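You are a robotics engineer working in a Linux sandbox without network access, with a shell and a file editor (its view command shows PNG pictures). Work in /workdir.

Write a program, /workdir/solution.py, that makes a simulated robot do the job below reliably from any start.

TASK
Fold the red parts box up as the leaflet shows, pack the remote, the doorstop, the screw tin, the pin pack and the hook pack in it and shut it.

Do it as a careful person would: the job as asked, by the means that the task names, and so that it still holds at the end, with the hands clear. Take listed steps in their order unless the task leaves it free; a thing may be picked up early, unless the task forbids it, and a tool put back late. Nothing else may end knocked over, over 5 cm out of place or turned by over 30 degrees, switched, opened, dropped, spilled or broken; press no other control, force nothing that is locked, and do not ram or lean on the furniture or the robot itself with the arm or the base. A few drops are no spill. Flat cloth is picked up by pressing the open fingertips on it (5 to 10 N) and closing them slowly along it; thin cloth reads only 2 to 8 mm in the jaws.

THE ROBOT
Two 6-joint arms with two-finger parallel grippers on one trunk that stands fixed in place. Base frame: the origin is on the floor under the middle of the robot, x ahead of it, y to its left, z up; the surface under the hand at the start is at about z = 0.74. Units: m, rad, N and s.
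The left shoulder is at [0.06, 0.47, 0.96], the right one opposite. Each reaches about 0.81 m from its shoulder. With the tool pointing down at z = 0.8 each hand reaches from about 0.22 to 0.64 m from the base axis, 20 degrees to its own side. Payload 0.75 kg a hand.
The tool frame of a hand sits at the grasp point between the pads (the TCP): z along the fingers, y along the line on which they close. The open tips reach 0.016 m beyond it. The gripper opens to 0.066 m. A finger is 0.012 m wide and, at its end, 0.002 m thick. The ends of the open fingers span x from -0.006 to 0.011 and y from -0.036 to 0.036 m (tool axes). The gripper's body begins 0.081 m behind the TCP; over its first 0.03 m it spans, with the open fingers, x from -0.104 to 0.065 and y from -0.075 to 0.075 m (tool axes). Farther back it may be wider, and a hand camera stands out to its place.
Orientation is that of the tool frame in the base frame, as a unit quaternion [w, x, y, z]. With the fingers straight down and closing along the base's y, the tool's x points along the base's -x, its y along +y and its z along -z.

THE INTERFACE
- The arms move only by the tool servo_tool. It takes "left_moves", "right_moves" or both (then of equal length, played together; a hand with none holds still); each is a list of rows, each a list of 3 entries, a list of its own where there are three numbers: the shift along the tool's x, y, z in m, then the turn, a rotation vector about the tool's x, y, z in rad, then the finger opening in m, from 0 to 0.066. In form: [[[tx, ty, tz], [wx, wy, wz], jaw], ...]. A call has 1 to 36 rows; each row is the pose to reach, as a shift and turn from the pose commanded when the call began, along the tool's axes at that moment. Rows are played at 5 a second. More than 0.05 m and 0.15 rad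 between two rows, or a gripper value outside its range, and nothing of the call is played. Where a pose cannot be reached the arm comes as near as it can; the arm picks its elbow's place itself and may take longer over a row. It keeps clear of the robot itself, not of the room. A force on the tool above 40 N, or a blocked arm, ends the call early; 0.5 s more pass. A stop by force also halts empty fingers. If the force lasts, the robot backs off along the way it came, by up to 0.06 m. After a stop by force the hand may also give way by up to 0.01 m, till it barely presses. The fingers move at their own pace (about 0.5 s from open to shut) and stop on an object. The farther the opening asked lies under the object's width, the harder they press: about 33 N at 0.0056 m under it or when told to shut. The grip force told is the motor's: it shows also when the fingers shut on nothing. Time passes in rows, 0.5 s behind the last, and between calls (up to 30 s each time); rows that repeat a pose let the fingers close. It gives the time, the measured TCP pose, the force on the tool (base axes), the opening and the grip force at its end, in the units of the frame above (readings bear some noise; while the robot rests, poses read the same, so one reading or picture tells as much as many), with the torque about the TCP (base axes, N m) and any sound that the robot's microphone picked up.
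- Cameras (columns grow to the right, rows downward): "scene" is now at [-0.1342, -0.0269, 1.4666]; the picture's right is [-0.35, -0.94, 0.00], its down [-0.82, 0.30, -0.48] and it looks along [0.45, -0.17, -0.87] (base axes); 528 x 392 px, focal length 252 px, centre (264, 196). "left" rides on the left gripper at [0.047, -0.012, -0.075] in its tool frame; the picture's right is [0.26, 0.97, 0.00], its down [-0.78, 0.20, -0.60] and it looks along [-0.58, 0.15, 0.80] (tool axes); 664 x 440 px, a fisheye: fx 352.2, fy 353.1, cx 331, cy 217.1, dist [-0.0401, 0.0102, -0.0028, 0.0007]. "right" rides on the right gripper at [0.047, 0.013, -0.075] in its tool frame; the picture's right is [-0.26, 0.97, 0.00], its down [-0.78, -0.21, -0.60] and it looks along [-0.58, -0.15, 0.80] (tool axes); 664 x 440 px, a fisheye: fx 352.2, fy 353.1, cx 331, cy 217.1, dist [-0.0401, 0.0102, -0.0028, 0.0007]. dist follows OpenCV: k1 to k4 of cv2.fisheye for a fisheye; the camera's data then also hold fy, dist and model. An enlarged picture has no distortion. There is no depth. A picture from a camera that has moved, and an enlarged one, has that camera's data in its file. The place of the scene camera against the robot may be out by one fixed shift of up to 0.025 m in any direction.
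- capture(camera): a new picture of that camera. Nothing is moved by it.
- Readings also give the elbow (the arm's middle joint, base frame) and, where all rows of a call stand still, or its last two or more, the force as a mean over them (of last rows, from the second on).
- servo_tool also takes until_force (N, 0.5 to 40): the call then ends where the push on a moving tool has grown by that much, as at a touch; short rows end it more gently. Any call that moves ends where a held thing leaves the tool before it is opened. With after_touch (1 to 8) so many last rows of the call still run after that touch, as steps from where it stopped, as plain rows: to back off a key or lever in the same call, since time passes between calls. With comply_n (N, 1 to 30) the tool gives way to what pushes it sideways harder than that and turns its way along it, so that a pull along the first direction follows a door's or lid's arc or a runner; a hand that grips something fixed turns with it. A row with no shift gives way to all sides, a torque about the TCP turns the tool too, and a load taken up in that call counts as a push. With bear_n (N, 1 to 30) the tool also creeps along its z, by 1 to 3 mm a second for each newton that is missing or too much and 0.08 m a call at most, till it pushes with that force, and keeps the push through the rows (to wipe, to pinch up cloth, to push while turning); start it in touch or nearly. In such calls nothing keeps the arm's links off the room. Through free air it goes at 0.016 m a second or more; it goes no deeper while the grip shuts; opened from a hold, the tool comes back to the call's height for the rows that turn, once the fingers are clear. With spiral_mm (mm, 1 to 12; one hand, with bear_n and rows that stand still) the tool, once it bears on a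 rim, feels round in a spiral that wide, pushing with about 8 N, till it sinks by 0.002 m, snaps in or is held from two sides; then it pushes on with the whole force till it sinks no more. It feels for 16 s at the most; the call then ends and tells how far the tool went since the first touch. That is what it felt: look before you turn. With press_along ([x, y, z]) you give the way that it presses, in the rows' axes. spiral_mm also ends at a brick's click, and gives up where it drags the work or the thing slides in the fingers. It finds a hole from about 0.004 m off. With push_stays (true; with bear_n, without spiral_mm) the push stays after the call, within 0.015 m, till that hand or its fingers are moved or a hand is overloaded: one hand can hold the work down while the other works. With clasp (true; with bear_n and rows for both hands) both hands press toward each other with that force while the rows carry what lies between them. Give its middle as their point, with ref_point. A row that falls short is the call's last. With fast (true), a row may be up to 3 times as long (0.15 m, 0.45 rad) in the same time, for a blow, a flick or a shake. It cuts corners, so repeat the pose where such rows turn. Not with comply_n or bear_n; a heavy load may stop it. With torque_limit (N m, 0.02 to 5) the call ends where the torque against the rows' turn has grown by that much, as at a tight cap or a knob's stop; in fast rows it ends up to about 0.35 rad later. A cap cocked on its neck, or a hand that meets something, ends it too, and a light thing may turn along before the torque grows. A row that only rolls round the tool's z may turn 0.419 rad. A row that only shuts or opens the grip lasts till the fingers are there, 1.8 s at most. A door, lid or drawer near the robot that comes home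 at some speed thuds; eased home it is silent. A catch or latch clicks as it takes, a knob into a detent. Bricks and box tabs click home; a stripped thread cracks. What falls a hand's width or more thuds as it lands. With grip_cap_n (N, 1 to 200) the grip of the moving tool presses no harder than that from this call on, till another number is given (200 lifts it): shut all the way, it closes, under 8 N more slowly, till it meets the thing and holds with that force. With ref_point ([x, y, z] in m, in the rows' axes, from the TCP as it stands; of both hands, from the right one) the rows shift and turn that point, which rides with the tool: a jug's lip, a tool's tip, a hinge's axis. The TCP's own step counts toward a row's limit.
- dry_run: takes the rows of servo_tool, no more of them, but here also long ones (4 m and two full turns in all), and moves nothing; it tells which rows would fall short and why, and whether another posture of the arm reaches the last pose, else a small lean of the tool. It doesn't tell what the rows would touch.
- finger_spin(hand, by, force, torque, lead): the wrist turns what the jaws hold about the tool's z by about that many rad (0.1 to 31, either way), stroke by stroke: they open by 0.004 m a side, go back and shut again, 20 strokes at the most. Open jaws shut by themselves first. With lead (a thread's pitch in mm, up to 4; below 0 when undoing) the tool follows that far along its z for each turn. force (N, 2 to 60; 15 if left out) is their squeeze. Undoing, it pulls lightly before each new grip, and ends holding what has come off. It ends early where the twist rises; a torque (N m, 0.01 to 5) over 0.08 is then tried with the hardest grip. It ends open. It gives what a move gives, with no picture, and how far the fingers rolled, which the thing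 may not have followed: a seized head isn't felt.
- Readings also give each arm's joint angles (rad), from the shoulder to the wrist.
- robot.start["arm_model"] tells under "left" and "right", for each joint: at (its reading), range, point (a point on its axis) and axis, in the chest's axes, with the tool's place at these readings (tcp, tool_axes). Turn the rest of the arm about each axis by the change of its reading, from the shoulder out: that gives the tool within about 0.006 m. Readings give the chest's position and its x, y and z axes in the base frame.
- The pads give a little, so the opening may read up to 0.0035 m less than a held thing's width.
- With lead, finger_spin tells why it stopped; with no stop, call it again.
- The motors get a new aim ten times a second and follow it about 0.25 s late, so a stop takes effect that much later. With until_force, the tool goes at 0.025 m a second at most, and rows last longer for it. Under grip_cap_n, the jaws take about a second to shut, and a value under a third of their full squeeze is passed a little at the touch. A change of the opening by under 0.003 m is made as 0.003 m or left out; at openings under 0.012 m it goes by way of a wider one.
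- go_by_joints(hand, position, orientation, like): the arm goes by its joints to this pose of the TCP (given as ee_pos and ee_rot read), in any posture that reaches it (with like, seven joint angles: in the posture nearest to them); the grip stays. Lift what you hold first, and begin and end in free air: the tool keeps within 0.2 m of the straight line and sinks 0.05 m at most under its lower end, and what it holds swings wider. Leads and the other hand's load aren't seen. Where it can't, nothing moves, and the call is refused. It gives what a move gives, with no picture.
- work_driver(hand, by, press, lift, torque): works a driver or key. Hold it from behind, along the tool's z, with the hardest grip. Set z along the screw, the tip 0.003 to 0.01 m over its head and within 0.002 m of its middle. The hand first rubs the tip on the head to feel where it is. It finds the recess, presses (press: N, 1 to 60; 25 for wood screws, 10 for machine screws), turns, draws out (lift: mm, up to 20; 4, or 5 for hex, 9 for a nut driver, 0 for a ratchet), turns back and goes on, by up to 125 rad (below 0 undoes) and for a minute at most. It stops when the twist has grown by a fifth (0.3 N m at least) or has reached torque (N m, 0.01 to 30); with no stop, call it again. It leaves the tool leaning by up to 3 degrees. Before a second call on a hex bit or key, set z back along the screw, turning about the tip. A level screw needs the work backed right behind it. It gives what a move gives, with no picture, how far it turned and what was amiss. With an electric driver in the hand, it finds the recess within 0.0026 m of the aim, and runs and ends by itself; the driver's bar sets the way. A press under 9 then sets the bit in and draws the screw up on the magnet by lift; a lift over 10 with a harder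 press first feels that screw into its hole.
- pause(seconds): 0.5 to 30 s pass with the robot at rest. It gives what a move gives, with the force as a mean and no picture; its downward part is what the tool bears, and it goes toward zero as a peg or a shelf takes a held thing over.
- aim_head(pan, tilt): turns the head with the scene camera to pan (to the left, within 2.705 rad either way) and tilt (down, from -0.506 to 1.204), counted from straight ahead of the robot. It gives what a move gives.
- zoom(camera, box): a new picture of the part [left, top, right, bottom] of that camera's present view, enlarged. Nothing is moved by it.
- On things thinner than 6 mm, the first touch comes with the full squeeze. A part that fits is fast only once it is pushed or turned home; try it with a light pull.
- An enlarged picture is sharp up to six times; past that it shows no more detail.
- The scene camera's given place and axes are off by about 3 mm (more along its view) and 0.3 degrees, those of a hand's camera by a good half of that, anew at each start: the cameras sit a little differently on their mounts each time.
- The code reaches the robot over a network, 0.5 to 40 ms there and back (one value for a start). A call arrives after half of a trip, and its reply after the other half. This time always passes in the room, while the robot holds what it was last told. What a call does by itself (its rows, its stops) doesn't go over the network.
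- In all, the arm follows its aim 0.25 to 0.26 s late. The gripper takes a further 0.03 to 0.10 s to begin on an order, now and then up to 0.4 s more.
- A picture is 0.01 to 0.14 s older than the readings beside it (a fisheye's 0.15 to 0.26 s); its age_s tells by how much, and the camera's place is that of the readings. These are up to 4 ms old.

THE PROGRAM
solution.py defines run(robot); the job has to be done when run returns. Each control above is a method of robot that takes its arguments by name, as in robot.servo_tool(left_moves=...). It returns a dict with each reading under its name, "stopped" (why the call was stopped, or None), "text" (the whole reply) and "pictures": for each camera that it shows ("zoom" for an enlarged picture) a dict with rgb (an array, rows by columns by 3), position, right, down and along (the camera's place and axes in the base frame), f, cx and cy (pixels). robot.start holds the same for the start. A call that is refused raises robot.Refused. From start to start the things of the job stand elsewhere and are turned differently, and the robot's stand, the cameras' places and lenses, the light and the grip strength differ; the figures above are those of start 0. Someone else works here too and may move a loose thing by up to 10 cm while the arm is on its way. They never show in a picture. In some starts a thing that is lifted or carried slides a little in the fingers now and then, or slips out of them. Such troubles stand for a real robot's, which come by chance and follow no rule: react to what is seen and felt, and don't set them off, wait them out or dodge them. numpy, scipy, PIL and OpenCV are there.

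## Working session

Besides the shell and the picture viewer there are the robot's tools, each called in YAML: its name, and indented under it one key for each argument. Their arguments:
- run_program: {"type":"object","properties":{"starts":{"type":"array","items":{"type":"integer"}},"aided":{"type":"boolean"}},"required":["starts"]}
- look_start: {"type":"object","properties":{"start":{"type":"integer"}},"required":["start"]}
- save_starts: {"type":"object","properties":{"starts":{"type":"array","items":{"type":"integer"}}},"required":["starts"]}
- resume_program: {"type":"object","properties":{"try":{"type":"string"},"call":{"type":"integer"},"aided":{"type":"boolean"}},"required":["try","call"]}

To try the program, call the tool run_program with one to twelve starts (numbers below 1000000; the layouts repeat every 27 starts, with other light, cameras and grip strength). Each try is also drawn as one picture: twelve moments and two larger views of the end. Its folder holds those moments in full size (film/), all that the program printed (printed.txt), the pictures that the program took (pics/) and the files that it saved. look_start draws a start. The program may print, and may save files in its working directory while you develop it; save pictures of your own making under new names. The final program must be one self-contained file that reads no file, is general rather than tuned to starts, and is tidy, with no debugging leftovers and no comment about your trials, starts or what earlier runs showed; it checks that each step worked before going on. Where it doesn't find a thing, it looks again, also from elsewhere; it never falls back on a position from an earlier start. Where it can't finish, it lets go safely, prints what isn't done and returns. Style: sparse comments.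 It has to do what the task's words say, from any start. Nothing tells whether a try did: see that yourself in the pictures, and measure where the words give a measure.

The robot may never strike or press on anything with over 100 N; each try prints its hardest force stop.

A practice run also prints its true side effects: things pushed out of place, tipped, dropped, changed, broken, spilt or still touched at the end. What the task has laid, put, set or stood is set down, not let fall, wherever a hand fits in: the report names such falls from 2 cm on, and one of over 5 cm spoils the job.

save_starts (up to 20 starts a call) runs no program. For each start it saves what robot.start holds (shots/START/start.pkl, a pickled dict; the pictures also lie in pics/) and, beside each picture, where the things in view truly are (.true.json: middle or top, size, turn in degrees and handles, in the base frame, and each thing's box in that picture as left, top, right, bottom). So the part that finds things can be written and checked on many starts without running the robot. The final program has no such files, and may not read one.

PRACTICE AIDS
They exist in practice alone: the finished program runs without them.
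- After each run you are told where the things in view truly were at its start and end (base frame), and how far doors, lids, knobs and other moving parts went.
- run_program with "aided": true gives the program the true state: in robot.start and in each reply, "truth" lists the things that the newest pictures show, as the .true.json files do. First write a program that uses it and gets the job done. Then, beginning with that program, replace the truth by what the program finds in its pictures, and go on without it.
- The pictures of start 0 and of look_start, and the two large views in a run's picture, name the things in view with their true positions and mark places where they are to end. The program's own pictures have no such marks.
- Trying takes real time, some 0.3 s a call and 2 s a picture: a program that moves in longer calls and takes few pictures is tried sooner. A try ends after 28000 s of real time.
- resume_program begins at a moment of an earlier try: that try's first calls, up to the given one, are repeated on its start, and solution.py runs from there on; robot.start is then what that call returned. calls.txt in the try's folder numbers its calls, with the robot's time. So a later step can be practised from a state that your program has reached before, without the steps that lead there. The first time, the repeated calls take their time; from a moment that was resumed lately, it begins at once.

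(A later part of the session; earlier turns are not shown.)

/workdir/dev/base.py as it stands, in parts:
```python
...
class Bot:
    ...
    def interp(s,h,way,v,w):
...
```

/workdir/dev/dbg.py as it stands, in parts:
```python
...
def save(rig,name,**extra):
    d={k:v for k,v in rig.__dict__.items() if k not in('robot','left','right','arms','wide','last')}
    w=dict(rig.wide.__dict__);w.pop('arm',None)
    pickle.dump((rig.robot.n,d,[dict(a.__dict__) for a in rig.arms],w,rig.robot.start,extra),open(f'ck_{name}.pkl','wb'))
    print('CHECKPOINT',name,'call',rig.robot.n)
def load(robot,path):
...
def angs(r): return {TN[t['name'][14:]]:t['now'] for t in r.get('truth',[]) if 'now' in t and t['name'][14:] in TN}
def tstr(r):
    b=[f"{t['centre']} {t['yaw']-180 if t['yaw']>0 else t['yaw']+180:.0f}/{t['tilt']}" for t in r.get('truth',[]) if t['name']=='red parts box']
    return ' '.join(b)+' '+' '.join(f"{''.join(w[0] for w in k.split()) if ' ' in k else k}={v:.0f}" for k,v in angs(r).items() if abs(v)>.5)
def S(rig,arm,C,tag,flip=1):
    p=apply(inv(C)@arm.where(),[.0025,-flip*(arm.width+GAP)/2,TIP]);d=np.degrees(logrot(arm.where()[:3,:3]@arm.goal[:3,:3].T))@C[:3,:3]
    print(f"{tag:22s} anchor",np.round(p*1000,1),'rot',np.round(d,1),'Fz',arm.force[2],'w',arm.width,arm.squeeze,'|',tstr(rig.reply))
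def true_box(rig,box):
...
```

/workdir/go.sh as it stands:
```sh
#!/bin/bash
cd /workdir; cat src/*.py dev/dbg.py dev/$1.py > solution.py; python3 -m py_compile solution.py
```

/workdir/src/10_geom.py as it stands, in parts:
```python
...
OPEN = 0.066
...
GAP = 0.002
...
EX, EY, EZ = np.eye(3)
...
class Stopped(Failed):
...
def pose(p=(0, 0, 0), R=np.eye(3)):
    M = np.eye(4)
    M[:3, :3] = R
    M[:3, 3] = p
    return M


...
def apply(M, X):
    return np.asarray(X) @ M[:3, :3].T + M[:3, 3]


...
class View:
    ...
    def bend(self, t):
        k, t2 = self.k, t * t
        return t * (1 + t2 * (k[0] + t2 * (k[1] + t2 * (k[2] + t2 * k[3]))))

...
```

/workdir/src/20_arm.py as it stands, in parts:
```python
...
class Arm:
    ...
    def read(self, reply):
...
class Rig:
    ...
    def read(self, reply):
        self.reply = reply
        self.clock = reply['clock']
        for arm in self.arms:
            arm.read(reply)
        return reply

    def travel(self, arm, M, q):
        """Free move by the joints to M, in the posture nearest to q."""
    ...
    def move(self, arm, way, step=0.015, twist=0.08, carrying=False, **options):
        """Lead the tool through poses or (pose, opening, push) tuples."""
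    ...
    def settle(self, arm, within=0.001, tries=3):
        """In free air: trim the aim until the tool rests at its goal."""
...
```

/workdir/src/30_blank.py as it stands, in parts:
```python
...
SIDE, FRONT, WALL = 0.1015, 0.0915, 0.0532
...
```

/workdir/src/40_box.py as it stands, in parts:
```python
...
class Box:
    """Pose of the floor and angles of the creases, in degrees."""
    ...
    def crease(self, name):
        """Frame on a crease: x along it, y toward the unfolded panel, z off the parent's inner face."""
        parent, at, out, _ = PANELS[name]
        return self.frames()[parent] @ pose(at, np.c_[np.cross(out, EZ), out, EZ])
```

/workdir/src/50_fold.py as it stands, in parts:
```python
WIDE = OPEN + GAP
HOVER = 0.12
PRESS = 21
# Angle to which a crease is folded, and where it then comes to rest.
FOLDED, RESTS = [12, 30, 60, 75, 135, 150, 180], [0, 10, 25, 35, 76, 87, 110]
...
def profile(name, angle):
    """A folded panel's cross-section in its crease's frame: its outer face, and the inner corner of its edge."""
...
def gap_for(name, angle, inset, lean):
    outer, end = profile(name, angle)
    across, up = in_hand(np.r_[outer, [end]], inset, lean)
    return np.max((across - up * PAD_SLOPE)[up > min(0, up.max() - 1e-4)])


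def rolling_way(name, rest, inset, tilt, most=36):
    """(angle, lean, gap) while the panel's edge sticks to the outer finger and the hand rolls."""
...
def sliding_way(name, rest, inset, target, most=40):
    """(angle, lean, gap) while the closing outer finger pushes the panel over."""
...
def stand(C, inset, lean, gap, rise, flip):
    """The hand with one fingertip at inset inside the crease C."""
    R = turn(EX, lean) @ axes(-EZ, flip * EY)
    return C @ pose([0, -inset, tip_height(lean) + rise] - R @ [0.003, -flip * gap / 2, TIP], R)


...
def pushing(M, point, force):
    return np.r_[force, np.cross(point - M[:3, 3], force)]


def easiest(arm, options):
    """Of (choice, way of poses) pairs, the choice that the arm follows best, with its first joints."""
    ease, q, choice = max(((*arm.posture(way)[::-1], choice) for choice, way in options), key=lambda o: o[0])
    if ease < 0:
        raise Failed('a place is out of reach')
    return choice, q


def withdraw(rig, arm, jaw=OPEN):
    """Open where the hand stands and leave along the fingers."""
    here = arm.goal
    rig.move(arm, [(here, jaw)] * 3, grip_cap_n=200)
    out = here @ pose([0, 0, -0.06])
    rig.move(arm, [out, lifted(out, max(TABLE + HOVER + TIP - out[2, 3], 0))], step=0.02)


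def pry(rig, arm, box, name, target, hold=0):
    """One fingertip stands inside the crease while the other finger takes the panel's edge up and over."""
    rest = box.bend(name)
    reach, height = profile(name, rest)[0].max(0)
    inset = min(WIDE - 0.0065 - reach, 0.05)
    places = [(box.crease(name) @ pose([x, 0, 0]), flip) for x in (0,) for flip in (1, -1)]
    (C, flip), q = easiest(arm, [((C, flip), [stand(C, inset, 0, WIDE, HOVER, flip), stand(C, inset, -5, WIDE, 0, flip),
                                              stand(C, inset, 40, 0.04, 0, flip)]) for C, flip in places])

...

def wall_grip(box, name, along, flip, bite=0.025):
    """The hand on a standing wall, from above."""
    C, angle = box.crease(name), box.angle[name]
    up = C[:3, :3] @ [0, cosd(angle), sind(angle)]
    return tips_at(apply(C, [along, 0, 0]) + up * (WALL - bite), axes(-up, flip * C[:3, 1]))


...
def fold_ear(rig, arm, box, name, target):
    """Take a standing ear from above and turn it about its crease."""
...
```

```bash
cd /workdir && cat > dev/e13.py <<'EOF'
def run(robot):
    rig,e=load(robot,'/workdir/runs/030_start4/ck_shift.pkl');L,R=rig.arms;box=Box(e['B']);arm=R
    name='far';rest=0
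    first=True
    for pull,cap,tilt0,press in ((5,9,-2.4,21),(10,9,-2.4,21),(5,9,-1.8,21),(5,9,-3.0,21),(8,9,-3.4,21),(0,9,-2.4,21),(-4,9,-2.4,21),(5,9,-2.4,15)):
        print('VARIANT',pull,cap,tilt0,press)
        inset=WIDE-.0055-WALL
        places = [(box.crease(name), flip) for flip in (1, -1)]
        (C, flip), q = easiest(arm, [((C, flip), [stand(C, inset, 0, WIDE, HOVER, flip), stand(C, inset, -5, WIDE, 0, flip),
                                                  stand(C, inset, 40, 0.04, 0, flip)]) for C, flip in places])
        def pressing(lean, gap, under=0., force=press,pull=pull):
            M = stand(C, inset, lean, gap, 0, flip)
            return M, gap - GAP - under, pushing(M, apply(C, [0, -inset, 0]), -force * EZ-pull*C[:3,1])
        if first: rig.travel(arm, stand(C, inset, 0, WIDE, HOVER, flip), q)
        first=False
        rig.move(arm, [(stand(C, inset, -1, WIDE, 0.008, flip), OPEN)], step=0.02, grip_cap_n=200)
        rig.settle(arm)
        tilt=tilt0
        rig.move(arm, [stand(C, inset, tilt, WIDE, 0.003, flip), pressing(tilt, WIDE,pull=0)], step=0.008)
        gap = gap_for(name, rest, inset, tilt)
        S(rig,arm,C,f'touch tq {arm.torque@C[:3,0]:.2f}',flip)
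        rig.move(arm, [pressing(tilt,gap,.008)] * 5, grip_cap_n=cap)
        S(rig,arm,C,f'pinch tq {arm.torque@C[:3,0]:.2f}',flip)
        more = np.clip(arm.width + GAP - gap, 0.001 - inset, 0.006)
        C, inset = C @ pose([0, more, 0]), inset + more;gap+=more
        way = rolling_way(name, rest, inset, tilt)
        rig.move(arm,[pressing(lean,gap,.008) for a,lean,gap in way[1:5]],twist=.14)
        S(rig,arm,C,f'rolled {way[4][0]}',flip)
        a,lean,gap=way[4]
        rig.move(arm,[pressing(2,gap,.008,10,0),(stand(C,inset,2,gap,.004,flip),gap-GAP-.008),(stand(C,inset,0,WIDE,.03,flip),OPEN)])
        true_box(rig,box)
EOF
./go.sh e13
```

```text
(no output)
```

resume_program:
  try: "030_start4"
  call: 75
  aided: true

```text
start 4: the program ran to its end; ended at 179 s after 69 calls; force stops 0; side effects: none; picture: runs/032_start4/film.png
truly, at the start (base frame, m): red parts box middle [0.404, -0.175, 0.741], turned 174.0 degrees; remote middle [0.368, 0.081, 0.749], turned 91.0 degrees; red parts box inside top [0.404, -0.177, 0.743], turned 174.0 degrees; doorstop middle [0.33, 0.168, 0.751], turned -145.0 degrees; screw tin middle [0.478, 0.163, 0.75], turned -118.0 degrees; pin pack middle [0.584, 0.048, 0.75], turned 72.0 degrees; hook pack middle [0.697, 0.181, 0.75], turned 92.0 degrees; red parts box right side middle [0.277, -0.162, 0.741], turned to 0.0 degrees (shut 90.0, open 0.0); red parts box right front ear middle [0.289, -0.045, 0.741], turned to -0.0 degrees (shut 90.0, open 0.0); red parts box front wall middle [0.416, -0.057, 0.741], turned to -0.0 degrees (shut 90.0, open 0.0); red parts box right back ear middle [0.265, -0.279, 0.741], turned to 0.0 degrees (shut 90.0, open 0.0); red parts box back wall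 middle [0.393, -0.293, 0.741], turned to -0.0 degrees (shut 90.0, open 0.0); red parts box wall top middle [0.419, -0.027, 0.741], turned to -0.0 degrees (shut 90.0, open 0.0); red parts box inner wall middle [0.422, 0.002, 0.741], turned to -0.0 degrees (shut 90.0, open 0.0); red parts box left side middle [0.532, -0.188, 0.741], turned to 0.0 degrees (shut 90.0, open 0.0); red parts box left front ear middle [0.544, -0.071, 0.741], turned to -0.0 degrees (shut 90.0, open 0.0)
truly, at the end (base frame, m): red parts box middle [0.36, -0.265, 0.742], turned -178.0 degrees; remote middle [0.368, 0.081, 0.749], turned 91.0 degrees; red parts box inside top [0.36, -0.267, 0.743], turned -178.0 degrees; doorstop middle [0.33, 0.168, 0.751], turned -145.0 degrees; screw tin middle [0.478, 0.163, 0.75], turned -118.0 degrees; pin pack middle [0.584, 0.048, 0.75], turned 72.0 degrees; hook pack middle [0.697, 0.181, 0.75], turned 92.0 degrees; red parts box left side middle [0.488, -0.26, 0.742], turned to 0.0 degrees (shut 90.0, open 0.0); red parts box left front ear middle [0.483, -0.142, 0.742], turned to 0.0 degrees (shut 90.0, open 0.0); red parts box left back ear middle [0.493, -0.377, 0.742], turned to 0.2 degrees (shut 90.0, open 0.0); red parts box front wall middle [0.355, -0.147, 0.742], turned to 0.0 degrees (shut 90.0, open 0.0); red parts box back wall middle [0.365, -0.383, 0.741], turned to -0.0 degrees (shut 90.0, open 0.0); red parts box wall top middle [0.354, -0.117, 0.742], turned to -0.0 degrees (shut 90.0, open 0.0); red parts box inner wall middle [0.353, -0.087, 0.742], turned to -0.0 degrees (shut 90.0, open 0.0); red parts box left lid wing middle [0.487, -0.495, 0.742], turned to 0.1 degrees (shut 90.0, open 0.0); red parts box right side middle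 [0.252, -0.269, 0.767], turned to 76.8 degrees (shut 90.0, open 0.0)
truly, parts that move: red parts box right side turns from 90 (shut) to 0 (open) degrees: 0 at the start, 0 to 77.5 on the way, 76.8 at the end; red parts box right front ear turns from 90 (shut) to 0 (open) degrees: -0 at the start, -0.8 to -0 on the way, -0.8 at the end; red parts box front wall turns from 90 (shut) to 0 (open) degrees: -0 at the start, -0 to 0.1 on the way, 0 at the end; red parts box right back ear turns from 90 (shut) to 0 (open) degrees: 0 at the start, -0.8 to 0 on the way, -0.8 at the end; red parts box back wall turns from 90 (shut) to 0 (open) degrees: -0 at the start, -0.2 to 0.1 on the way, -0 at the end; red parts box wall top turns from 90 (shut) to 0 (open) degrees: -0 at the start, -0 to -0 on the way, -0 at the end; red parts box inner wall turns from 90 (shut) to 0 (open) degrees: -0 at the start, -0 to -0 on the way, -0 at the end; red parts box left side turns from 90 (shut) to 0 (open) degrees: 0 at the start, 0 to 13.4 on the way, 0 at the end
 Fz 21.5 w 0.0554 7.2 | [0.383, -0.267, 0.741] 2/0 far=11 near=77
VARIANT 5 9 -1.8 21
touch tq -0.87         anchor [-1.1 -8.4  1.6] rot [0.  0.  0.2] Fz 25.1 w 0.0661 1.2 | [0.387, -0.266, 0.741] 2/0 far=1 near=77
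pinch tq -0.55         anchor [-1.1 -9.9  1.5] rot [-0.  -0.   0.1] Fz 13.7 w 0.0588 7.2 | [0.386, -0.266, 0.741] 2/0 far=1 near=77
rolled 13.5            anchor [ -0.3 -11.2   1.5] rot [-0.5 -0.3 -0.1] Fz 14.0 w 0.0568 7.6 | [0.382, -0.266, 0.741] 2/0 far=13 near=77
VARIANT 5 9 -3.0 21
touch tq 0.24          anchor [ 0.2 -6.7  1.3] rot [ 0.3 -0.  -0.4] Fz 31.1 w 0.063 0.1 | [0.385, -0.265, 0.741] 2/0 near=77
pinch tq 0.12          anchor [ 0.2 -8.1  1.6] rot [ 0.1  0.  -0.3] Fz 15.3 w 0.0563 9.5 | [0.383, -0.266, 0.741] 2/0 near=77
rolled 13.5            anchor [ 0.8 -8.5  1.5] rot [-0.8 -0.2 -0.3] Fz 16.8 w 0.0529 9.1 | [0.375, -0.267, 0.741] 2/0 far=11 near=77
VARIANT 8 9 -3.4 21
touch tq 0.30          anchor [-0.1 -5.6  1.7] rot [ 0.5  0.1 -0. ] Fz 23.6 w 0.0644 0.0 | [0.377, -0.265, 0.741] 2/0 near=77
pinch tq 0.58          anchor [ 0.  -5.9  1.4] rot [0.4 0.1 0.1] Fz 13.2 w 0.054 4.0 | [0.374, -0.266, 0.742] 2/0 near=77
rolled 13.0            anchor [-1.2 -9.8  1.3] rot [-1.3 -0.6  0.1] Fz 17.4 w 0.0504 7.7 | [0.361, -0.266, 0.741] 2/0 far=10 near=77
VARIANT 0 9 -2.4 21
touch tq -0.83         anchor [-1.3 -9.8  1.3] rot [-0.1  0.2 -0.1] Fz 27.4 w 0.0661 0.1 | [0.366, -0.265, 0.741] 2/0 near=77
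pinch tq -0.56         anchor [-1.1 -9.2  1.4] rot [0.4 0.2 0.1] Fz 15.3 w 0.0605 7.5 | [0.366, -0.265, 0.741] 2/0 near=77
rolled 14.5            anchor [-1.  -9.9  1.4] rot [-0.1  0.  -0. ] Fz 12.7 w 0.0599 7.9 | [0.366, -0.265, 0.741] 2/0 far=13 near=77
VARIANT -4 9 -2.4 21
touch tq -0.94         anchor [ 0.2 -9.6  1.3] rot [-0.1 -0.1  0.2] Fz 27.4 w 0.0658 0.1 | [0.367, -0.264, 0.741] 2/0 near=77
pinch tq -1.01         anchor [ 0.3 -9.3  1.5] rot [0.4 0.1 0.1] Fz 17.1 w 0.0608 7.6 | [0.367, -0.264, 0.741] 2/0 near=77
rolled 14.5            anchor [ 0.6 -8.8  1.6] rot [-0.3 -0.1 -0.4] Fz 14.5 w 0.0526 1.3 | [0.368, -0.264, 0.741] 2/0 near=77
VARIANT 5 9 -2.4 15
touch tq -0.35         anchor [ -0.6 -10.3   1.2] rot [-0.2 -0.2  0.1] Fz 22.8 w 0.0647 0.0 | [0.368, -0.264, 0.741] 2/0 near=77
pinch tq -0.52         anchor [  0.  -12.5   1.6] rot [-0.4 -0.   0.3] Fz 10.8 w 0.0571 7.2 | [0.362, -0.265, 0.741] 2/0 near=77
rolled 13.5            anchor [  0.1 -12.4   1.5] rot [-1.  -0.6  0.2] Fz 11.6 w 0.0546 7.9 | [0.357, -0.266, 0.741] 2/0 far=12 near=77
```

```bash
cd /workdir && head -9 $(ls -td runs/* | head -1)/printed.txt
```

```text
VARIANT 5 9 -2.4 21
touch tq -0.96         anchor [-0.5 -9.7  1.2] rot [-0.1 -0.  -0.1] Fz 30.8 w 0.0655 0.0 | [0.399, -0.267, 0.741] 1/0 near=78
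pinch tq -0.56         anchor [ -0.6 -10.9   1.3] rot [0.2 0.1 0.1] Fz 15.8 w 0.0608 6.8 | [0.398, -0.267, 0.741] 1/0 near=77
rolled 14.5            anchor [ -0.2 -14.2   1.3] rot [-1.3 -0.5 -0.1] Fz 19.8 w 0.0518 0.1 | [0.393, -0.267, 0.741] 1/0 near=77
VARIANT 10 9 -2.4 21
touch tq -0.00         anchor [ 0.9 -9.7  1.2] rot [-0.2 -0.1  0.2] Fz 26.7 w 0.0655 0.0 | [0.397, -0.267, 0.741] 1/0 near=77
pinch tq 0.26          anchor [  0.1 -12.1   1.7] rot [-0.4 -0.3 -0.2] Fz 17.7 w 0.0577 7.0 | [0.391, -0.267, 0.741] 1/0 near=77
rolled 13.5            anchor [ -0.9 -16.4   1.4] rot [-1.8 -0.7  0.2] Fz 21.5 w 0.0554 7.2 | [0.383, -0.267, 0.741] 2/0 far=11 near=77
VARIANT 5 9 -1.8 21
```

```bash
cd /workdir && cat > dev/e13.py <<'EOF'
def run(robot):
    rig,e=load(robot,'/workdir/runs/030_start4/ck_shift.pkl');L,R=rig.arms;box=Box(e['B']);arm=R
    name='far';rest=0
    first=True
    V=[(pull,cap,tilt,press) for _ in range(2) for press in (21,27) for tilt in(-1.4,-2,-2.5) for pull,cap in ((1,9),(1,13))]
    for pull,cap,tilt0,press in V:
        inset=WIDE-.0055-WALL
        places = [(box.crease(name), flip) for flip in (1, -1)]
        (C, flip), q = easiest(arm, [((C, flip), [stand(C, inset, 0, WIDE, HOVER, flip), stand(C, inset, -5, WIDE, 0, flip),
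                                                  stand(C, inset, 40, 0.04, 0, flip)]) for C, flip in places])
        def pressing(lean, gap, under=0., force=press,pull=pull):
            M = stand(C, inset, lean, gap, 0, flip)
            return M, gap - GAP - under, pushing(M, apply(C, [0, -inset, 0]), -force * EZ-pull*C[:3,1])
        if first: rig.travel(arm, stand(C, inset, 0, WIDE, HOVER, flip), q)
        first=False
        rig.move(arm, [(stand(C, inset, -1, WIDE, 0.008, flip), OPEN)], step=0.02, grip_cap_n=200)
        tilt=tilt0;x0=box.B[0,3]
        try:
            rig.move(arm, [stand(C, inset, tilt, WIDE, 0.003, flip), pressing(tilt, WIDE,pull=0,force=18)], step=0.008)
            gap = gap_for(name, rest, inset, tilt)
            rig.move(arm, [pressing(tilt,gap,.008)] * 5, grip_cap_n=cap)
            s=f'pinch w={arm.width*1e3:.1f} {arm.squeeze:4.1f} Fz={arm.force[2]:4.1f} tq={arm.torque@C[:3,0]:5.2f}'
            more = np.clip(arm.width + GAP - gap, 0.001 - inset, 0.006)
            C, inset = C @ pose([0, more, 0]), inset + more;gap+=more
            way = rolling_way(name, rest, inset, tilt)
            rig.move(arm,[pressing(lean,gap,.008) for a,lean,gap in way[1:5]],twist=.14)
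            s+=f' | roll w={arm.width*1e3:.1f} {arm.squeeze:4.1f} Fz={arm.force[2]:4.1f} far={angs(rig.reply)["far"]:4.1f}/{way[4][0]}'
            a,lean,gap=way[4]
            rig.move(arm,[pressing(lean,gap,.008,10,0),pressing(2,gap,.008,10,0),(stand(C,inset,2,gap,.004,flip),gap-GAP-.008),(stand(C,inset,0,WIDE,.03,flip),OPEN)])
        except Stopped: withdraw(rig,arm);s='stopped'
        true_box(rig,box)
        print(pull,f'{cap:2d}',f'{tilt0:.1f}',press,s,f'dx={(box.B[0,3]-x0)*1e3:.1f}')
EOF
./go.sh e13
```

```text
(no output)
```

resume_program:
  try: "030_start4"
  call: 75
  aided: true

```text
start 4: the program ran to its end; ended at 294 s after 146 calls; force stops 1, the hardest at 40 N; side effects: parts box right side is still touched; picture: runs/033_start4/film.png
truly, at the start (base frame, m): red parts box middle [0.404, -0.175, 0.741], turned 174.0 degrees; remote middle [0.368, 0.081, 0.749], turned 91.0 degrees; red parts box inside top [0.404, -0.177, 0.743], turned 174.0 degrees; doorstop middle [0.33, 0.168, 0.751], turned -145.0 degrees; screw tin middle [0.478, 0.163, 0.75], turned -118.0 degrees; pin pack middle [0.584, 0.048, 0.75], turned 72.0 degrees; hook pack middle [0.697, 0.181, 0.75], turned 92.0 degrees; red parts box right side middle [0.277, -0.162, 0.741], turned to 0.0 degrees (shut 90.0, open 0.0); red parts box right front ear middle [0.289, -0.045, 0.741], turned to -0.0 degrees (shut 90.0, open 0.0); red parts box front wall middle [0.416, -0.057, 0.741], turned to -0.0 degrees (shut 90.0, open 0.0); red parts box right back ear middle [0.265, -0.279, 0.741], turned to 0.0 degrees (shut 90.0, open 0.0); red parts box back wall middle [0.393, -0.293, 0.741], turned to -0.0 degrees (shut 90.0, open 0.0); red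 parts box wall top middle [0.419, -0.027, 0.741], turned to -0.0 degrees (shut 90.0, open 0.0); red parts box inner wall middle [0.422, 0.002, 0.741], turned to -0.0 degrees (shut 90.0, open 0.0); red parts box left side middle [0.532, -0.188, 0.741], turned to 0.0 degrees (shut 90.0, open 0.0); red parts box left front ear middle [0.544, -0.071, 0.741], turned to -0.0 degrees (shut 90.0, open 0.0)
truly, at the end (base frame, m): red parts box middle [0.283, -0.297, 0.742], turned 180.0 degrees; remote middle [0.368, 0.081, 0.749], turned 91.0 degrees; red parts box inside top [0.283, -0.299, 0.743], turned 180.0 degrees; doorstop middle [0.33, 0.168, 0.751], turned -145.0 degrees; screw tin middle [0.478, 0.163, 0.75], turned -118.0 degrees; pin pack middle [0.584, 0.048, 0.75], turned 72.0 degrees; hook pack middle [0.697, 0.181, 0.75], turned 92.0 degrees; red parts box left side middle [0.411, -0.297, 0.742], turned to -0.2 degrees (shut 90.0, open 0.0); red parts box left front ear middle [0.411, -0.18, 0.742], turned to 0.2 degrees (shut 90.0, open 0.0); red parts box left back ear middle [0.41, -0.415, 0.742], turned to 0.2 degrees (shut 90.0, open 0.0); red parts box front wall middle [0.283, -0.179, 0.742], turned to 0.0 degrees (shut 90.0, open 0.0); red parts box back wall middle [0.282, -0.415, 0.742], turned to 0.0 degrees (shut 90.0, open 0.0); red parts box wall top middle [0.283, -0.149, 0.742], turned to -0.0 degrees (shut 90.0, open 0.0); red parts box inner wall middle [0.283, -0.119, 0.742], turned to 0.0 degrees (shut 90.0, open 0.0); red parts box left lid wing middle [0.4, -0.532, 0.742], turned to 0.1 degrees (shut 90.0, open 0.0); red parts box right front ear middle [0.178, -0.179, 0.768], turned to 0.0 degrees (shut 90.0, open 0.0)
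truly, parts that move: red parts box right side turns from 90 (shut) to 0 (open) degrees: 0 at the start, 0 to 94.6 on the way, 84 at the end; red parts box right front ear turns from 90 (shut) to 0 (open) degrees: -0 at the start, -0.8 to -0 on the way, 0 at the end; red parts box front wall turns from 90 (shut) to 0 (open) degrees: -0 at the start, -0 to 0.1 on the way, 0 at the end; red parts box right back ear turns from 90 (shut) to 0 (open) degrees: 0 at the start, -0.8 to 0 on the way, -0.8 at the end; red parts box back wall turns from 90 (shut) to 0 (open) degrees: -0 at the start, -0.2 to -0 on the way, 0 at the end; red parts box wall top turns from 90 (shut) to 0 (open) degrees: -0 at the start, -0 to -0 on the way, -0 at the end; red parts box inner wall turns from 90 (shut) to 0 (open) degrees: -0 at the start, -0 to -0 on the way, 0 at the end; red parts box left side turns from 90 (shut) to 0 (open) degrees: 0 at the start, -0.2 to 11.4 on the way, -0.2 at the end
1  9 -1.4 21 pinch w=58.8  7.2 Fz=14.8 tq=-0.72 | roll w=49.8  0.1 Fz=14.0 far= 1.3/13.5 dx=-1.8
1 13 -1.4 21 pinch w=59.9 11.8 Fz=14.7 tq=-0.65 | roll w=51.2  0.2 Fz=12.6 far= 0.5/14.0 dx=-4.8
1  9 -2.0 21 pinch w=61.3  7.5 Fz=13.7 tq=-0.57 | roll w=52.1  0.0 Fz=15.8 far= 0.0/14.5 dx=0.2
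STOP 98 servo_tool stopped in row 4 (right hand): the force on the tool passed its limit at 40 N (the readings are from after the stop); the commanded pose is now the measured one
1 13 -2.0 21 stopped dx=-5.6
1  9 -2.5 21 pinch w=57.7  7.2 Fz= 7.4 tq=-0.20 | roll w=48.4  0.1 Fz= 6.3 far=-0.0/13.5 dx=-6.4
1 13 -2.5 21 pinch w=53.5  4.2 Fz= 7.2 tq=-0.49 | roll w=44.5  0.0 Fz= 5.4 far=-0.0/13.0 dx=-10.0
1  9 -1.4 27 pinch w=55.7  7.2 Fz=11.9 tq=-0.34 | roll w=45.9  0.0 Fz=10.3 far= 1.1/13.0 dx=-4.4
1 13 -1.4 27 pinch w=54.0  4.5 Fz=11.8 tq=-0.64 | roll w=45.1  0.1 Fz=10.4 far= 0.0/12.5 dx=-8.6
1  9 -2.0 27 pinch w=58.2  7.8 Fz=10.1 tq=-0.23 | roll w=49.3  0.1 Fz=10.4 far= 1.0/13.5 dx=-2.8
1 13 -2.0 27 pinch w=54.9  7.5 Fz=10.9 tq=-0.66 | roll w=45.6  0.0 Fz= 9.7 far=-0.0/13.0 dx=-8.2
1  9 -2.5 27 pinch w=57.7  7.3 Fz=12.0 tq=-0.68 | roll w=47.3  0.1 Fz=10.8 far= 0.3/13.5 dx=-4.4
1 13 -2.5 27 pinch w=56.6  9.8 Fz=11.2 tq=-0.32 | roll w=47.3  0.1 Fz=10.4 far= 0.0/13.5 dx=-7.6
1  9 -1.4 21 pinch w=52.9  0.6 Fz= 6.0 tq=-0.17 | roll w=45.4  0.0 Fz= 3.9 far= 0.0/12.5 dx=-6.6
1 13 -1.4 21 pinch w=53.5  3.5 Fz= 5.3 tq=-0.41 | roll w=44.8  0.0 Fz= 3.9 far=-0.0/12.5 dx=-10.8
1  9 -2.0 21 pinch w=56.6  7.4 Fz= 5.9 tq=-0.41 | roll w=47.9  0.1 Fz= 3.1 far= 1.0/13.5 dx=-3.6
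1 13 -2.0 21 pinch w=53.5  4.8 Fz= 4.6 tq=-0.48 | roll w=45.1  0.0 Fz= 4.8 far= 0.0/12.5 dx=-11.0
1  9 -2.5 21 pinch w=57.1  7.2 Fz= 4.3 tq=-0.26 | roll w=47.6  0.0 Fz= 3.2 far= 1.0/13.5 dx=-4.0
1 13 -2.5 21 pinch w=53.2  3.0 Fz= 4.1 tq=-0.36 | roll w=44.2  0.0 Fz= 2.3 far= 0.0/12.5 dx=-9.8
1  9 -1.4 27 pinch w=55.2  6.6 Fz=10.9 tq=-0.56 | roll w=44.8  0.0 Fz= 8.2 far= 1.3/13.0 dx=-4.2
1 13 -1.4 27 pinch w=54.9  5.2 Fz= 9.4 tq=-0.56 | roll w=45.9  0.2 Fz= 6.8 far= 0.0/12.5 dx=-2.0
1  9 -2.0 27 pinch w=55.4  7.1 Fz= 8.1 tq=-0.52 | roll w=45.9  0.0 Fz= 6.8 far= 0.5/13.0 dx=-0.4
1 13 -2.0 27 pinch w=54.9  6.3 Fz= 9.1 tq=-0.51 | roll w=45.6  0.0 Fz= 6.6 far= 0.0/13.0 dx=0.4
1  9 -2.5 27 pinch w=55.7  7.1 Fz= 8.8 tq=-0.55 | roll w=46.8  0.1 Fz= 5.4 far= 1.0/13.0 dx=-0.0
1 13 -2.5 27 pinch w=55.2  6.8 Fz= 8.6 tq=-0.50 | roll w=49.0  4.6 Fz= 5.7 far=11.4/13.0 dx=0.6
```

```bash
cd /workdir && cat > dev/e13.py <<'EOF'
def run(robot):
    rig,e=load(robot,'/workdir/runs/030_start4/ck_shift.pkl');L,R=rig.arms;box=Box(e['B']);arm=R
    name='far';rest=0
    first=True
    V=[(pull,cap,tilt,want) for _ in range(1) for want in (27,22) for tilt in(-1.5,-2,-2.5,-3) for pull,cap in ((0,9),(2,9))]
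    for pull,cap,tilt0,want in V:
        inset=WIDE-.0055-WALL;press=[21]
        places = [(box.crease(name), flip) for flip in (1, -1)]
        (C, flip), q = easiest(arm, [((C, flip), [stand(C, inset, 0, WIDE, HOVER, flip), stand(C, inset, -5, WIDE, 0, flip),
                                                  stand(C, inset, 40, 0.04, 0, flip)]) for C, flip in places])
        def pressing(lean, gap, under=0., force=None,pull=pull):
            M = stand(C, inset, lean, gap, 0, flip)
            return M, gap - GAP - under, pushing(M, apply(C, [0, -inset, 0]), -(force or press[0]) * EZ-pull*C[:3,1])
        if first: rig.travel(arm, stand(C, inset, 0, WIDE, HOVER, flip), q)
        first=False
        rig.move(arm, [(stand(C, inset, -1, WIDE, 0.008, flip), OPEN)], step=0.02, grip_cap_n=200)
        tilt=tilt0;x0=box.B[0,3]
        try:
            rig.move(arm, [stand(C, inset, tilt, WIDE, 0.003, flip), pressing(tilt, WIDE,pull=0,force=18)], step=0.008)
            gap = gap_for(name, rest, inset, tilt)
            rig.move(arm, [pressing(tilt,gap,.008)] * 5, grip_cap_n=cap)
            s=f'pinch w={arm.width*1e3:.1f} {arm.squeeze:4.1f} Fz={arm.force[2]:4.1f} tq={arm.torque@C[:3,0]:5.2f}'
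            more = np.clip(arm.width + GAP - gap, 0.001 - inset, 0.006)
            C, inset = C @ pose([0, more, 0]), inset + more;gap+=more
            press[0]+=np.clip(want-arm.force[2],0,15)
            rig.move(arm, [pressing(tilt,gap,.008)] * 2)
            s+=f' | w={arm.width*1e3:.1f} {arm.squeeze:4.1f} Fz={arm.force[2]:4.1f} tq={arm.torque@C[:3,0]:5.2f}'
            way = rolling_way(name, rest, inset, tilt)
            rig.move(arm,[pressing(lean,gap,.008) for a,lean,gap in way[1:5]],twist=.14)
            s+=f' | roll w={arm.width*1e3:.1f} {arm.squeeze:4.1f} Fz={arm.force[2]:4.1f} far={angs(rig.reply)["far"]:4.1f}/{way[4][0]}'
            a,lean,gap=way[4]
            rig.move(arm,[pressing(lean,gap,.008,15,0),pressing(2,gap,.008,10,0),(stand(C,inset,2,gap,.004,flip),gap-GAP-.008),(stand(C,inset,0,WIDE,.03,flip),OPEN)])
        except Stopped: withdraw(rig,arm);s='stopped';first=True
        true_box(rig,box)
        print(pull,f'{cap:2d}',f'{tilt0:.1f}',want,s,f'dx={(box.B[0,3]-x0)*1e3:.1f}')
EOF
./go.sh e13
```

```text
(no output)
```

resume_program:
  try: "030_start4"
  call: 75
  aided: true

```text
start 4: the program ran to its end; ended at 250 s after 113 calls; force stops 0; side effects: none; picture: runs/034_start4/film.png
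truly, at the start (base frame, m): red parts box middle [0.404, -0.175, 0.741], turned 174.0 degrees; remote middle [0.368, 0.081, 0.749], turned 91.0 degrees; red parts box inside top [0.404, -0.177, 0.743], turned 174.0 degrees; doorstop middle [0.33, 0.168, 0.751], turned -145.0 degrees; screw tin middle [0.478, 0.163, 0.75], turned -118.0 degrees; pin pack middle [0.584, 0.048, 0.75], turned 72.0 degrees; hook pack middle [0.697, 0.181, 0.75], turned 92.0 degrees; red parts box right side middle [0.277, -0.162, 0.741], turned to 0.0 degrees (shut 90.0, open 0.0); red parts box right front ear middle [0.289, -0.045, 0.741], turned to -0.0 degrees (shut 90.0, open 0.0); red parts box front wall middle [0.416, -0.057, 0.741], turned to -0.0 degrees (shut 90.0, open 0.0); red parts box right back ear middle [0.265, -0.279, 0.741], turned to 0.0 degrees (shut 90.0, open 0.0); red parts box back wall middle [0.393, -0.293, 0.741], turned to -0.0 degrees (shut 90.0, open 0.0); red parts box wall top middle [0.419, -0.027, 0.741], turned to -0.0 degrees (shut 90.0, open 0.0); red parts box inner wall middle [0.422, 0.002, 0.741], turned to -0.0 degrees (shut 90.0, open 0.0); red parts box left side middle [0.532, -0.188, 0.741], turned to 0.0 degrees (shut 90.0, open 0.0); red parts box left front ear middle [0.544, -0.071, 0.741], turned to -0.0 degrees (shut 90.0, open 0.0)
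truly, at the end (base frame, m): red parts box middle [0.387, -0.266, 0.742], turned 178.0 degrees; remote middle [0.368, 0.081, 0.749], turned 91.0 degrees; red parts box inside top [0.387, -0.268, 0.743], turned 178.0 degrees; doorstop middle [0.33, 0.168, 0.751], turned -145.0 degrees; screw tin middle [0.478, 0.163, 0.75], turned -118.0 degrees; pin pack middle [0.584, 0.048, 0.75], turned 72.0 degrees; hook pack middle [0.697, 0.181, 0.75], turned 92.0 degrees; red parts box left side middle [0.515, -0.272, 0.742], turned to 0.0 degrees (shut 90.0, open 0.0); red parts box left front ear middle [0.52, -0.154, 0.742], turned to 0.0 degrees (shut 90.0, open 0.0); red parts box left back ear middle [0.51, -0.389, 0.742], turned to 0.2 degrees (shut 90.0, open 0.0); red parts box front wall middle [0.392, -0.148, 0.742], turned to 0.1 degrees (shut 90.0, open 0.0); red parts box back wall middle [0.382, -0.384, 0.741], turned to -0.0 degrees (shut 90.0, open 0.0); red parts box wall top middle [0.393, -0.118, 0.742], turned to -0.0 degrees (shut 90.0, open 0.0); red parts box inner wall middle [0.394, -0.089, 0.742], turned to -0.0 degrees (shut 90.0, open 0.0); red parts box right side middle [0.28, -0.262, 0.767], turned to 76.8 degrees (shut 90.0, open 0.0); red parts box left lid wing middle [0.495, -0.506, 0.742], turned to 0.1 degrees (shut 90.0, open 0.0)
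truly, parts that move: red parts box right side turns from 90 (shut) to 0 (open) degrees: 0 at the start, 0 to 77.5 on the way, 76.8 at the end; red parts box right front ear turns from 90 (shut) to 0 (open) degrees: -0 at the start, -0.8 to -0 on the way, -0.8 at the end; red parts box front wall turns from 90 (shut) to 0 (open) degrees: -0 at the start, -0 to 0.1 on the way, 0.1 at the end; red parts box right back ear turns from 90 (shut) to 0 (open) degrees: 0 at the start, -0.8 to 0 on the way, -0.8 at the end; red parts box back wall turns from 90 (shut) to 0 (open) degrees: -0 at the start, -0.2 to 0.1 on the way, -0 at the end; red parts box wall top turns from 90 (shut) to 0 (open) degrees: -0 at the start, -0 to -0 on the way, -0 at the end; red parts box inner wall turns from 90 (shut) to 0 (open) degrees: -0 at the start, -0 to -0 on the way, -0 at the end; red parts box left side turns from 90 (shut) to 0 (open) degrees: 0 at the start, 0 to 14.4 on the way, 0 at the end
0  9 -1.5 27 pinch w=59.9  7.3 Fz=14.2 tq=-0.16 | w=59.9  7.7 Fz=27.4 tq=-1.34 | roll w=51.8  0.3 Fz=25.8 far= 1.1/14.0 dx=1.0
2  9 -1.5 27 pinch w=59.9  6.3 Fz=13.1 tq=-0.42 | w=59.9  6.5 Fz=28.2 tq=-0.58 | roll w=59.1  7.5 Fz=24.2 far=13.7/14.0 dx=-0.8
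0  9 -2.0 27 pinch w=61.3  7.7 Fz=14.4 tq=-0.29 | w=61.3  7.6 Fz=28.8 tq=-0.68 | roll w=60.8  7.3 Fz=24.8 far=14.0/14.5 dx=-0.6
2  9 -2.0 27 pinch w=61.3  7.1 Fz=12.9 tq=-0.04 | w=61.3  7.4 Fz=32.1 tq=-1.27 | roll w=60.5  7.0 Fz=27.3 far=14.1/14.5 dx=-1.0
0  9 -2.5 27 pinch w=60.8  7.2 Fz=14.2 tq=-0.19 | w=60.8  7.7 Fz=30.4 tq=-1.17 | roll w=59.9  7.2 Fz=22.5 far=13.9/14.5 dx=0.2
2  9 -2.5 27 pinch w=61.0  7.5 Fz=14.4 tq=-0.20 | w=61.0  7.1 Fz=29.7 tq=-1.08 | roll w=60.2  7.0 Fz=23.7 far=14.1/14.5 dx=-0.2
0  9 -3.0 27 pinch w=58.0  7.3 Fz=13.3 tq=-0.59 | w=58.0  7.5 Fz=26.3 tq=-1.11 | roll w=57.1  7.5 Fz=22.3 far=13.0/14.0 dx=-2.6
2  9 -3.0 27 pinch w=58.5  7.6 Fz=13.9 tq=-0.72 | w=58.5  7.5 Fz=28.1 tq=-0.61 | roll w=57.7  7.6 Fz=24.5 far=13.2/14.0 dx=-2.2
0  9 -1.5 22 pinch w=59.9  7.8 Fz=14.3 tq=-0.33 | w=59.9  6.9 Fz=21.0 tq=-0.94 | roll w=50.4  0.1 Fz=21.1 far= 0.0/14.0 dx=0.2
2  9 -1.5 22 pinch w=61.0  7.6 Fz=13.1 tq=-0.23 | w=61.0  7.6 Fz=25.9 tq=-1.14 | roll w=51.2  0.1 Fz=22.2 far= 0.3/14.0 dx=0.8
0  9 -2.0 22 pinch w=61.9  7.3 Fz=16.3 tq=-0.87 | w=61.9  7.7 Fz=24.7 tq=-0.67 | roll w=61.3  7.2 Fz=19.0 far=14.4/14.5 dx=-0.8
2  9 -2.0 22 pinch w=61.6  7.4 Fz=13.6 tq=-0.16 | w=61.6  7.1 Fz=24.6 tq=-0.90 | roll w=61.0  7.0 Fz=20.2 far=14.3/14.5 dx=-0.2
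0  9 -2.5 22 pinch w=61.0  7.2 Fz=15.5 tq=-0.78 | w=61.0  7.5 Fz=22.9 tq=-0.51 | roll w=60.2  7.6 Fz=18.2 far=14.2/14.5 dx=-0.2
2  9 -2.5 22 pinch w=61.0  7.6 Fz=14.7 tq=-0.73 | w=61.0  6.9 Fz=25.0 tq=-0.95 | roll w=60.2  6.3 Fz=20.7 far=13.1/14.5 dx=-1.6
0  9 -3.0 22 pinch w=59.1  7.1 Fz=14.4 tq=-0.65 | w=59.1  7.0 Fz=21.9 tq=-0.80 | roll w=58.5  7.4 Fz=19.6 far=13.3/14.0 dx=-1.8
2  9 -3.0 22 pinch w=58.5  7.7 Fz=13.2 tq=-0.45 | w=58.2  7.4 Fz=21.4 tq=-0.48 | roll w=52.6  0.1 Fz=22.4 far= 0.0/14.0 dx=-1.8
```

```bash
cd /workdir && python3 - <<'EOF'
import re
s=open('src/50_fold.py').read()
a=s.index('def pry(');b=s.index('def wall_grip')
new='''def pry(rig, arm, box, name, target, hold=0, tilt=-2.5, along=0):
    """One fingertip stands inside the crease while the other finger takes the panel's edge up and over."""
    rest, press = box.bend(name), PRESS
    reach, height = profile(name, rest)[0].max(0)
    inset = min(WIDE - 0.0055 - reach, 0.05)
    C, tilt = box.crease(name) @ pose([along, 0, 0]), tilt if rest < 4 else -1
    flip, q = easiest(arm, [(flip, [stand(C, inset, 0, WIDE, HOVER, flip), stand(C, inset, -5, WIDE, 0, flip),
                                    stand(C, inset, 40, 0.04, 0, flip)]) for flip in (1, -1)])

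    def pressing(lean, gap, under=0., force=None):
        M = stand(C, inset, lean, min(gap, WIDE), 0, flip)
        return M, gap - GAP - under, pushing(M, apply(C, [0, -inset, 0]), -(force or press) * EZ - C[:3, 1])

    def roll(way, under, force=None, **options):
        rig.move(arm, [pressing(lean, gap, under, force) for _, lean, gap in way], step=0.008, **options)

    rig.travel(arm, stand(C, inset, 0, WIDE, HOVER, flip), q)
    rig.move(arm, [(stand(C, inset, tilt, WIDE, height + 0.008, flip), OPEN)], step=0.02, grip_cap_n=200)
    rig.settle(arm)
    try:
        rig.move(arm, [stand(C, inset, tilt, WIDE, 0.003, flip), pressing(tilt, WIDE, 0, 18)], step=0.008)
        S(rig, arm, C, 'touch', flip)
        for _ in range(4):
            if rest > 45:
                break
            gap, press = gap_for(name, rest, inset, tilt), PRESS
            rig.move(arm, [pressing(tilt, gap, gap - gap_for(name, 55, inset, tilt))] * 5, grip_cap_n=9)
            S(rig, arm, C, f'pinch {tilt:.1f} {rest:.0f} {gap - GAP:.4f}', flip)
            press += np.clip(FIRM - arm.force[2], 0, 14)
            if arm.width + GAP < gap - 0.004 and rest > 20:
                rest = 55
                break
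            if rest < 4:
                more = np.clip(arm.width + GAP - gap, 0.001 - inset, 0.006)
                C, inset = C @ pose([0, more, 0]), inset + more
            way = rolling_way(name, rest, inset, tilt)
            roll(way[:1] * 2 + way, 0.008)
            S(rig, arm, C, 'want %.0f/%.0f/%.4f' % (*way[-1][:2], way[-1][2] - GAP), flip)
            slipped = arm.squeeze < 2
            roll([(0, lean, gap + 0.005) for _, lean, gap in way[:1:-3]] + [(0, -1, WIDE)], 0, 15, twist=0.12)
            if slipped and rest < 12:
                raise Stopped('the edge slipped')
            rest, tilt = np.interp(way[-1][0], FOLDED, RESTS) + 10 * slipped, -1
        way = sliding_way(name, rest, inset, target)
        roll(way + way[-1:] * (1 + 5 * hold), 0.001, min(press, PRESS + 6), grip_cap_n=12)
        S(rig, arm, C, 'want %.0f/%.0f/%.4f' % (*way[-1][:2], way[-1][2] - GAP), flip)
        back = [(0, lean, gap + 0.005) for angle, lean, gap in way[::-2] if angle > way[-1][0] / 2]
        roll(back + [(0, 5, back[-1][2] + 0.005)], 0, 15, twist=0.12, grip_cap_n=200)
        rig.move(arm, [stand(C, inset, 0, arm.jaw + GAP, rise, flip) for rise in (0.004, HOVER)], step=0.025)
    except Stopped:
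        withdraw(rig, arm)
    S(rig, arm, C, 'left', flip)


'''
s=s[:a]+new+s[b:]
s=s.replace("PRESS = 21\n","PRESS, FIRM = 21, 26\n")
open('src/50_fold.py','w').write(s)
EOF
cat > dev/e10.py <<'EOF'
def run(robot):
    rig,e=load(robot,'/workdir/runs/030_start4/ck_shift.pkl');L,R=rig.arms;box=Box(e['B']);arm=R
    for name in('far',):
        for k in range(5):
            true_box(rig,box)
            if box.angle[name]>72 or k==4: break
            pry(rig,arm,box,name,135 if box.angle[name]>45 else 115,4*(box.angle[name]>45))
        save(rig,name,B=box.B)
    for name in('near front ear','far front ear','near back ear','far back ear'):
        true_box(rig,box);fold_ear(rig,arm,box,name,150)
    true_box(rig,box);print(tstr(rig.last))
    save(rig,'ears',B=box.B)
EOF
./go.sh e10
```

```text
(no output)
```

resume_program:
  try: "030_start4"
  call: 75
  aided: true

```text
start 4: the program ran to its end; ended at 290 s after 94 calls; force stops 0; side effects: none; picture: runs/035_start4/film.png
truly, at the start (base frame, m): red parts box middle [0.404, -0.175, 0.741], turned 174.0 degrees; remote middle [0.368, 0.081, 0.749], turned 91.0 degrees; red parts box inside top [0.404, -0.177, 0.743], turned 174.0 degrees; doorstop middle [0.33, 0.168, 0.751], turned -145.0 degrees; screw tin middle [0.478, 0.163, 0.75], turned -118.0 degrees; pin pack middle [0.584, 0.048, 0.75], turned 72.0 degrees; hook pack middle [0.697, 0.181, 0.75], turned 92.0 degrees; red parts box right side middle [0.277, -0.162, 0.741], turned to 0.0 degrees (shut 90.0, open 0.0); red parts box right front ear middle [0.289, -0.045, 0.741], turned to -0.0 degrees (shut 90.0, open 0.0); red parts box front wall middle [0.416, -0.057, 0.741], turned to -0.0 degrees (shut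 90.0, open 0.0); red parts box right back ear middle [0.265, -0.279, 0.741], turned to 0.0 degrees (shut 90.0, open 0.0); red parts box back wall middle [0.393, -0.293, 0.741], turned to -0.0 degrees (shut 90.0, open 0.0); red parts box wall top middle [0.419, -0.027, 0.741], turned to -0.0 degrees (shut 90.0, open 0.0); red parts box inner wall middle [0.422, 0.002, 0.741], turned to -0.0 degrees (shut 90.0, open 0.0); red parts box left side middle [0.532, -0.188, 0.741], turned to 0.0 degrees (shut 90.0, open 0.0); red parts box left front ear middle [0.544, -0.071, 0.741], turned to -0.0 degrees (shut 90.0, open 0.0)
truly, at the end (base frame, m): red parts box middle [0.38, -0.276, 0.742], turned 176.0 degrees; remote middle [0.368, 0.081, 0.749], turned 91.0 degrees; red parts box inside top [0.379, -0.277, 0.743], turned 176.0 degrees; doorstop middle [0.33, 0.168, 0.751], turned -145.0 degrees; screw tin middle [0.478, 0.163, 0.75], turned -118.0 degrees; pin pack middle [0.584, 0.048, 0.75], turned 72.0 degrees; hook pack middle [0.697, 0.181, 0.75], turned 92.0 degrees; red parts box left back ear middle [0.451, -0.372, 0.773], turned to 85.5 degrees (shut 90.0, open 0.0); red parts box left side middle [0.486, -0.284, 0.768], turned to 78.1 degrees (shut 90.0, open 0.0); red parts box back wall middle [0.371, -0.394, 0.742], turned to 0.0 degrees (shut 90.0, open 0.0); red parts box left lid wing middle [0.48, -0.519, 0.742], turned to 0.1 degrees (shut 90.0, open 0.0); red parts box left front ear middle [0.464, -0.192, 0.773], turned to 85.9 degrees (shut 90.0, open 0.0); red parts box lid middle [0.362, -0.506, 0.741], turned to -0.0 degrees (shut 90.0, open 0.0); red parts box right back ear middle [0.263, -0.385, 0.767], turned to -0.8 degrees (shut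 90.0, open 0.0); red parts box right side middle [0.273, -0.268, 0.768], turned to 77.5 degrees (shut 90.0, open 0.0); red parts box front wall middle [0.388, -0.158, 0.742], turned to 0.5 degrees (shut 90.0, open 0.0)
truly, parts that move: red parts box right side turns from 90 (shut) to 0 (open) degrees: 0 at the start, 0 to 77.5 on the way, 77.5 at the end; red parts box right front ear turns from 90 (shut) to 0 (open) degrees: -0 at the start, -0.9 to 147.3 on the way, 85.1 at the end; red parts box front wall turns from 90 (shut) to 0 (open) degrees: -0 at the start, -0 to 0.5 on the way, 0.5 at the end; red parts box right back ear turns from 90 (shut) to 0 (open) degrees: 0 at the start, -0.8 to 0 on the way, -0.8 at the end; red parts box back wall turns from 90 (shut) to 0 (open) degrees: -0 at the start, -0.7 to 0.2 on the way, 0 at the end; red parts box wall top turns from 90 (shut) to 0 (open) degrees: -0 at the start, -0 to -0 on the way, 0 at the end; red parts box inner wall turns from 90 (shut) to 0 (open) degrees: -0 at the start, -0 to -0 on the way, -0 at the end; red parts box left side turns from 90 (shut) to 0 (open) degrees: 0 at the start, 0 to 135.5 on the way, 78.1 at the end
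anchor [  0.4  -9.8 120.3] rot [-0.4 -0.1 -0. ] Fz -5.6 w 0.0442 0.1 | [0.382, -0.27, 0.742] 0/0 far=60 near=77
touch                  anchor [  0.3 -35.7   1.2] rot [-0.2 -0.  -0.5] Fz 25.6 w 0.0661 0.0 | [0.382, -0.27, 0.741] 0/0 far=60 near=77
STOP 120 servo_tool stopped in row 19 (right hand): the held thing left the tool; the commanded pose is now the measured one
want 135/40/0.0221     anchor [  0.6 -33.9   1.3] rot [-0.2  0.3 -0.3] Fz 15.8 w 0.021 1.0 | [0.381, -0.27, 0.741] 0/0 far=136 ffe=-2 fbe=-2 near=77 nfe=-1
left                   anchor [ -2.  -34.3 125.7] rot [ 0.6  0.7 -0.4] Fz -6.4 w 0.0644 0.1 | [0.378, -0.27, 0.742] 0/0 far=78 ffe=-1 fbe=-1 near=77 nfe=-1
CHECKPOINT far call 124
   grip 0.0022 [-0.7 -5.3  1.1] [0.378, -0.27, 0.742] 0/0 nfe=-1 near=77 ffe=-1 nbe=-1 far=78
   ear 46 0.0022 [ 3.8  9.6 -4.3] [0.375, -0.274, 0.742] -2/0 nfe=43 near=77 ffe=-1 far=78 nbe=-1
   ear 98 0.0022 [ 4.9  8.4 -5. ] [0.375, -0.275, 0.741] -2/0 nfe=95 near=77 ffe=-1 far=78 nbe=-1
   ear 150 0.0022 [ 5.4  6.7 -5.5] [0.373, -0.277, 0.742] -2/0 nfe=147 near=77 nbe=-1 far=78 ffe=-1
   grip 0.0022 [4.2 1.5 3.5] [0.373, -0.276, 0.742] -3/0 ffe=-1 far=77 nfe=85 fbe=-1 near=78 back=-1
   ear 45 0.0022 [16.1  9.4 -3. ] [0.373, -0.277, 0.742] -2/0 ffe=44 far=78 nfe=85 near=78 fbe=-1
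   ear 98 0.0022 [12.5  9.  -2.4] [0.375, -0.278, 0.742] -2/0 ffe=96 far=78 nfe=85 near=78 fbe=-1
   ear 150 0.0022 [-11.5  -5.8   2.5] [0.375, -0.279, 0.741] -2/0 ffe=148 far=78 nfe=85 fbe=-1 near=78
NOTE 149 right hand out of reach, approached as far as the arm can: row 6 (row 6: the arm would meet the robot's body; short by 0.006 m and 0.0 rad) []
   grip 0.0 [0.6 0.5 1.3] [0.375, -0.28, 0.742] -2/0 nbe=-1 near=78 nfe=85 fbe=-1 far=78
   ear 46 0.0 [-5.4 -1.4 -1.1] [0.375, -0.28, 0.742] -2/0 nbe=-1 near=78 fbe=-1 nfe=85 far=78
   ear 98 0.0 [-4.6 -2.   1.5] [0.375, -0.28, 0.742] -2/0 nbe=-1 near=78 nfe=85 fbe=-1 far=78
   ear 150 0.0 [ 2.5  1.8 -0.5] [0.375, -0.28, 0.742] -2/0 near=78 nbe=-1 nfe=85 far=78 fbe=-1
   grip 0.0022 [0.6 0.  5.5] [0.374, -0.28, 0.742] -2/0 fbe=-1 far=78 ffe=86 nbe=-1 near=78
   ear 45 0.0022 [11.9  0.1 -1.5] [0.377, -0.277, 0.741] -4/0 fbe=43 far=78 nbe=-1 ffe=86 near=78
   ear 98 0.0022 [-9.4 -2.3  3.2] [0.38, -0.276, 0.742] -4/0 fbe=95 far=78 ffe=86 nbe=-1 near=78
   ear 150 0.0022 [-11.4  -2.9   4.3] [0.379, -0.276, 0.741] -4/0 fbe=148 far=79 ffe=86 near=78 nbe=-1
[0.38, -0.276, 0.742] -4/0 fbe=86 far=78 ffe=86 nbe=-1 near=78
CHECKPOINT ears call 169
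```

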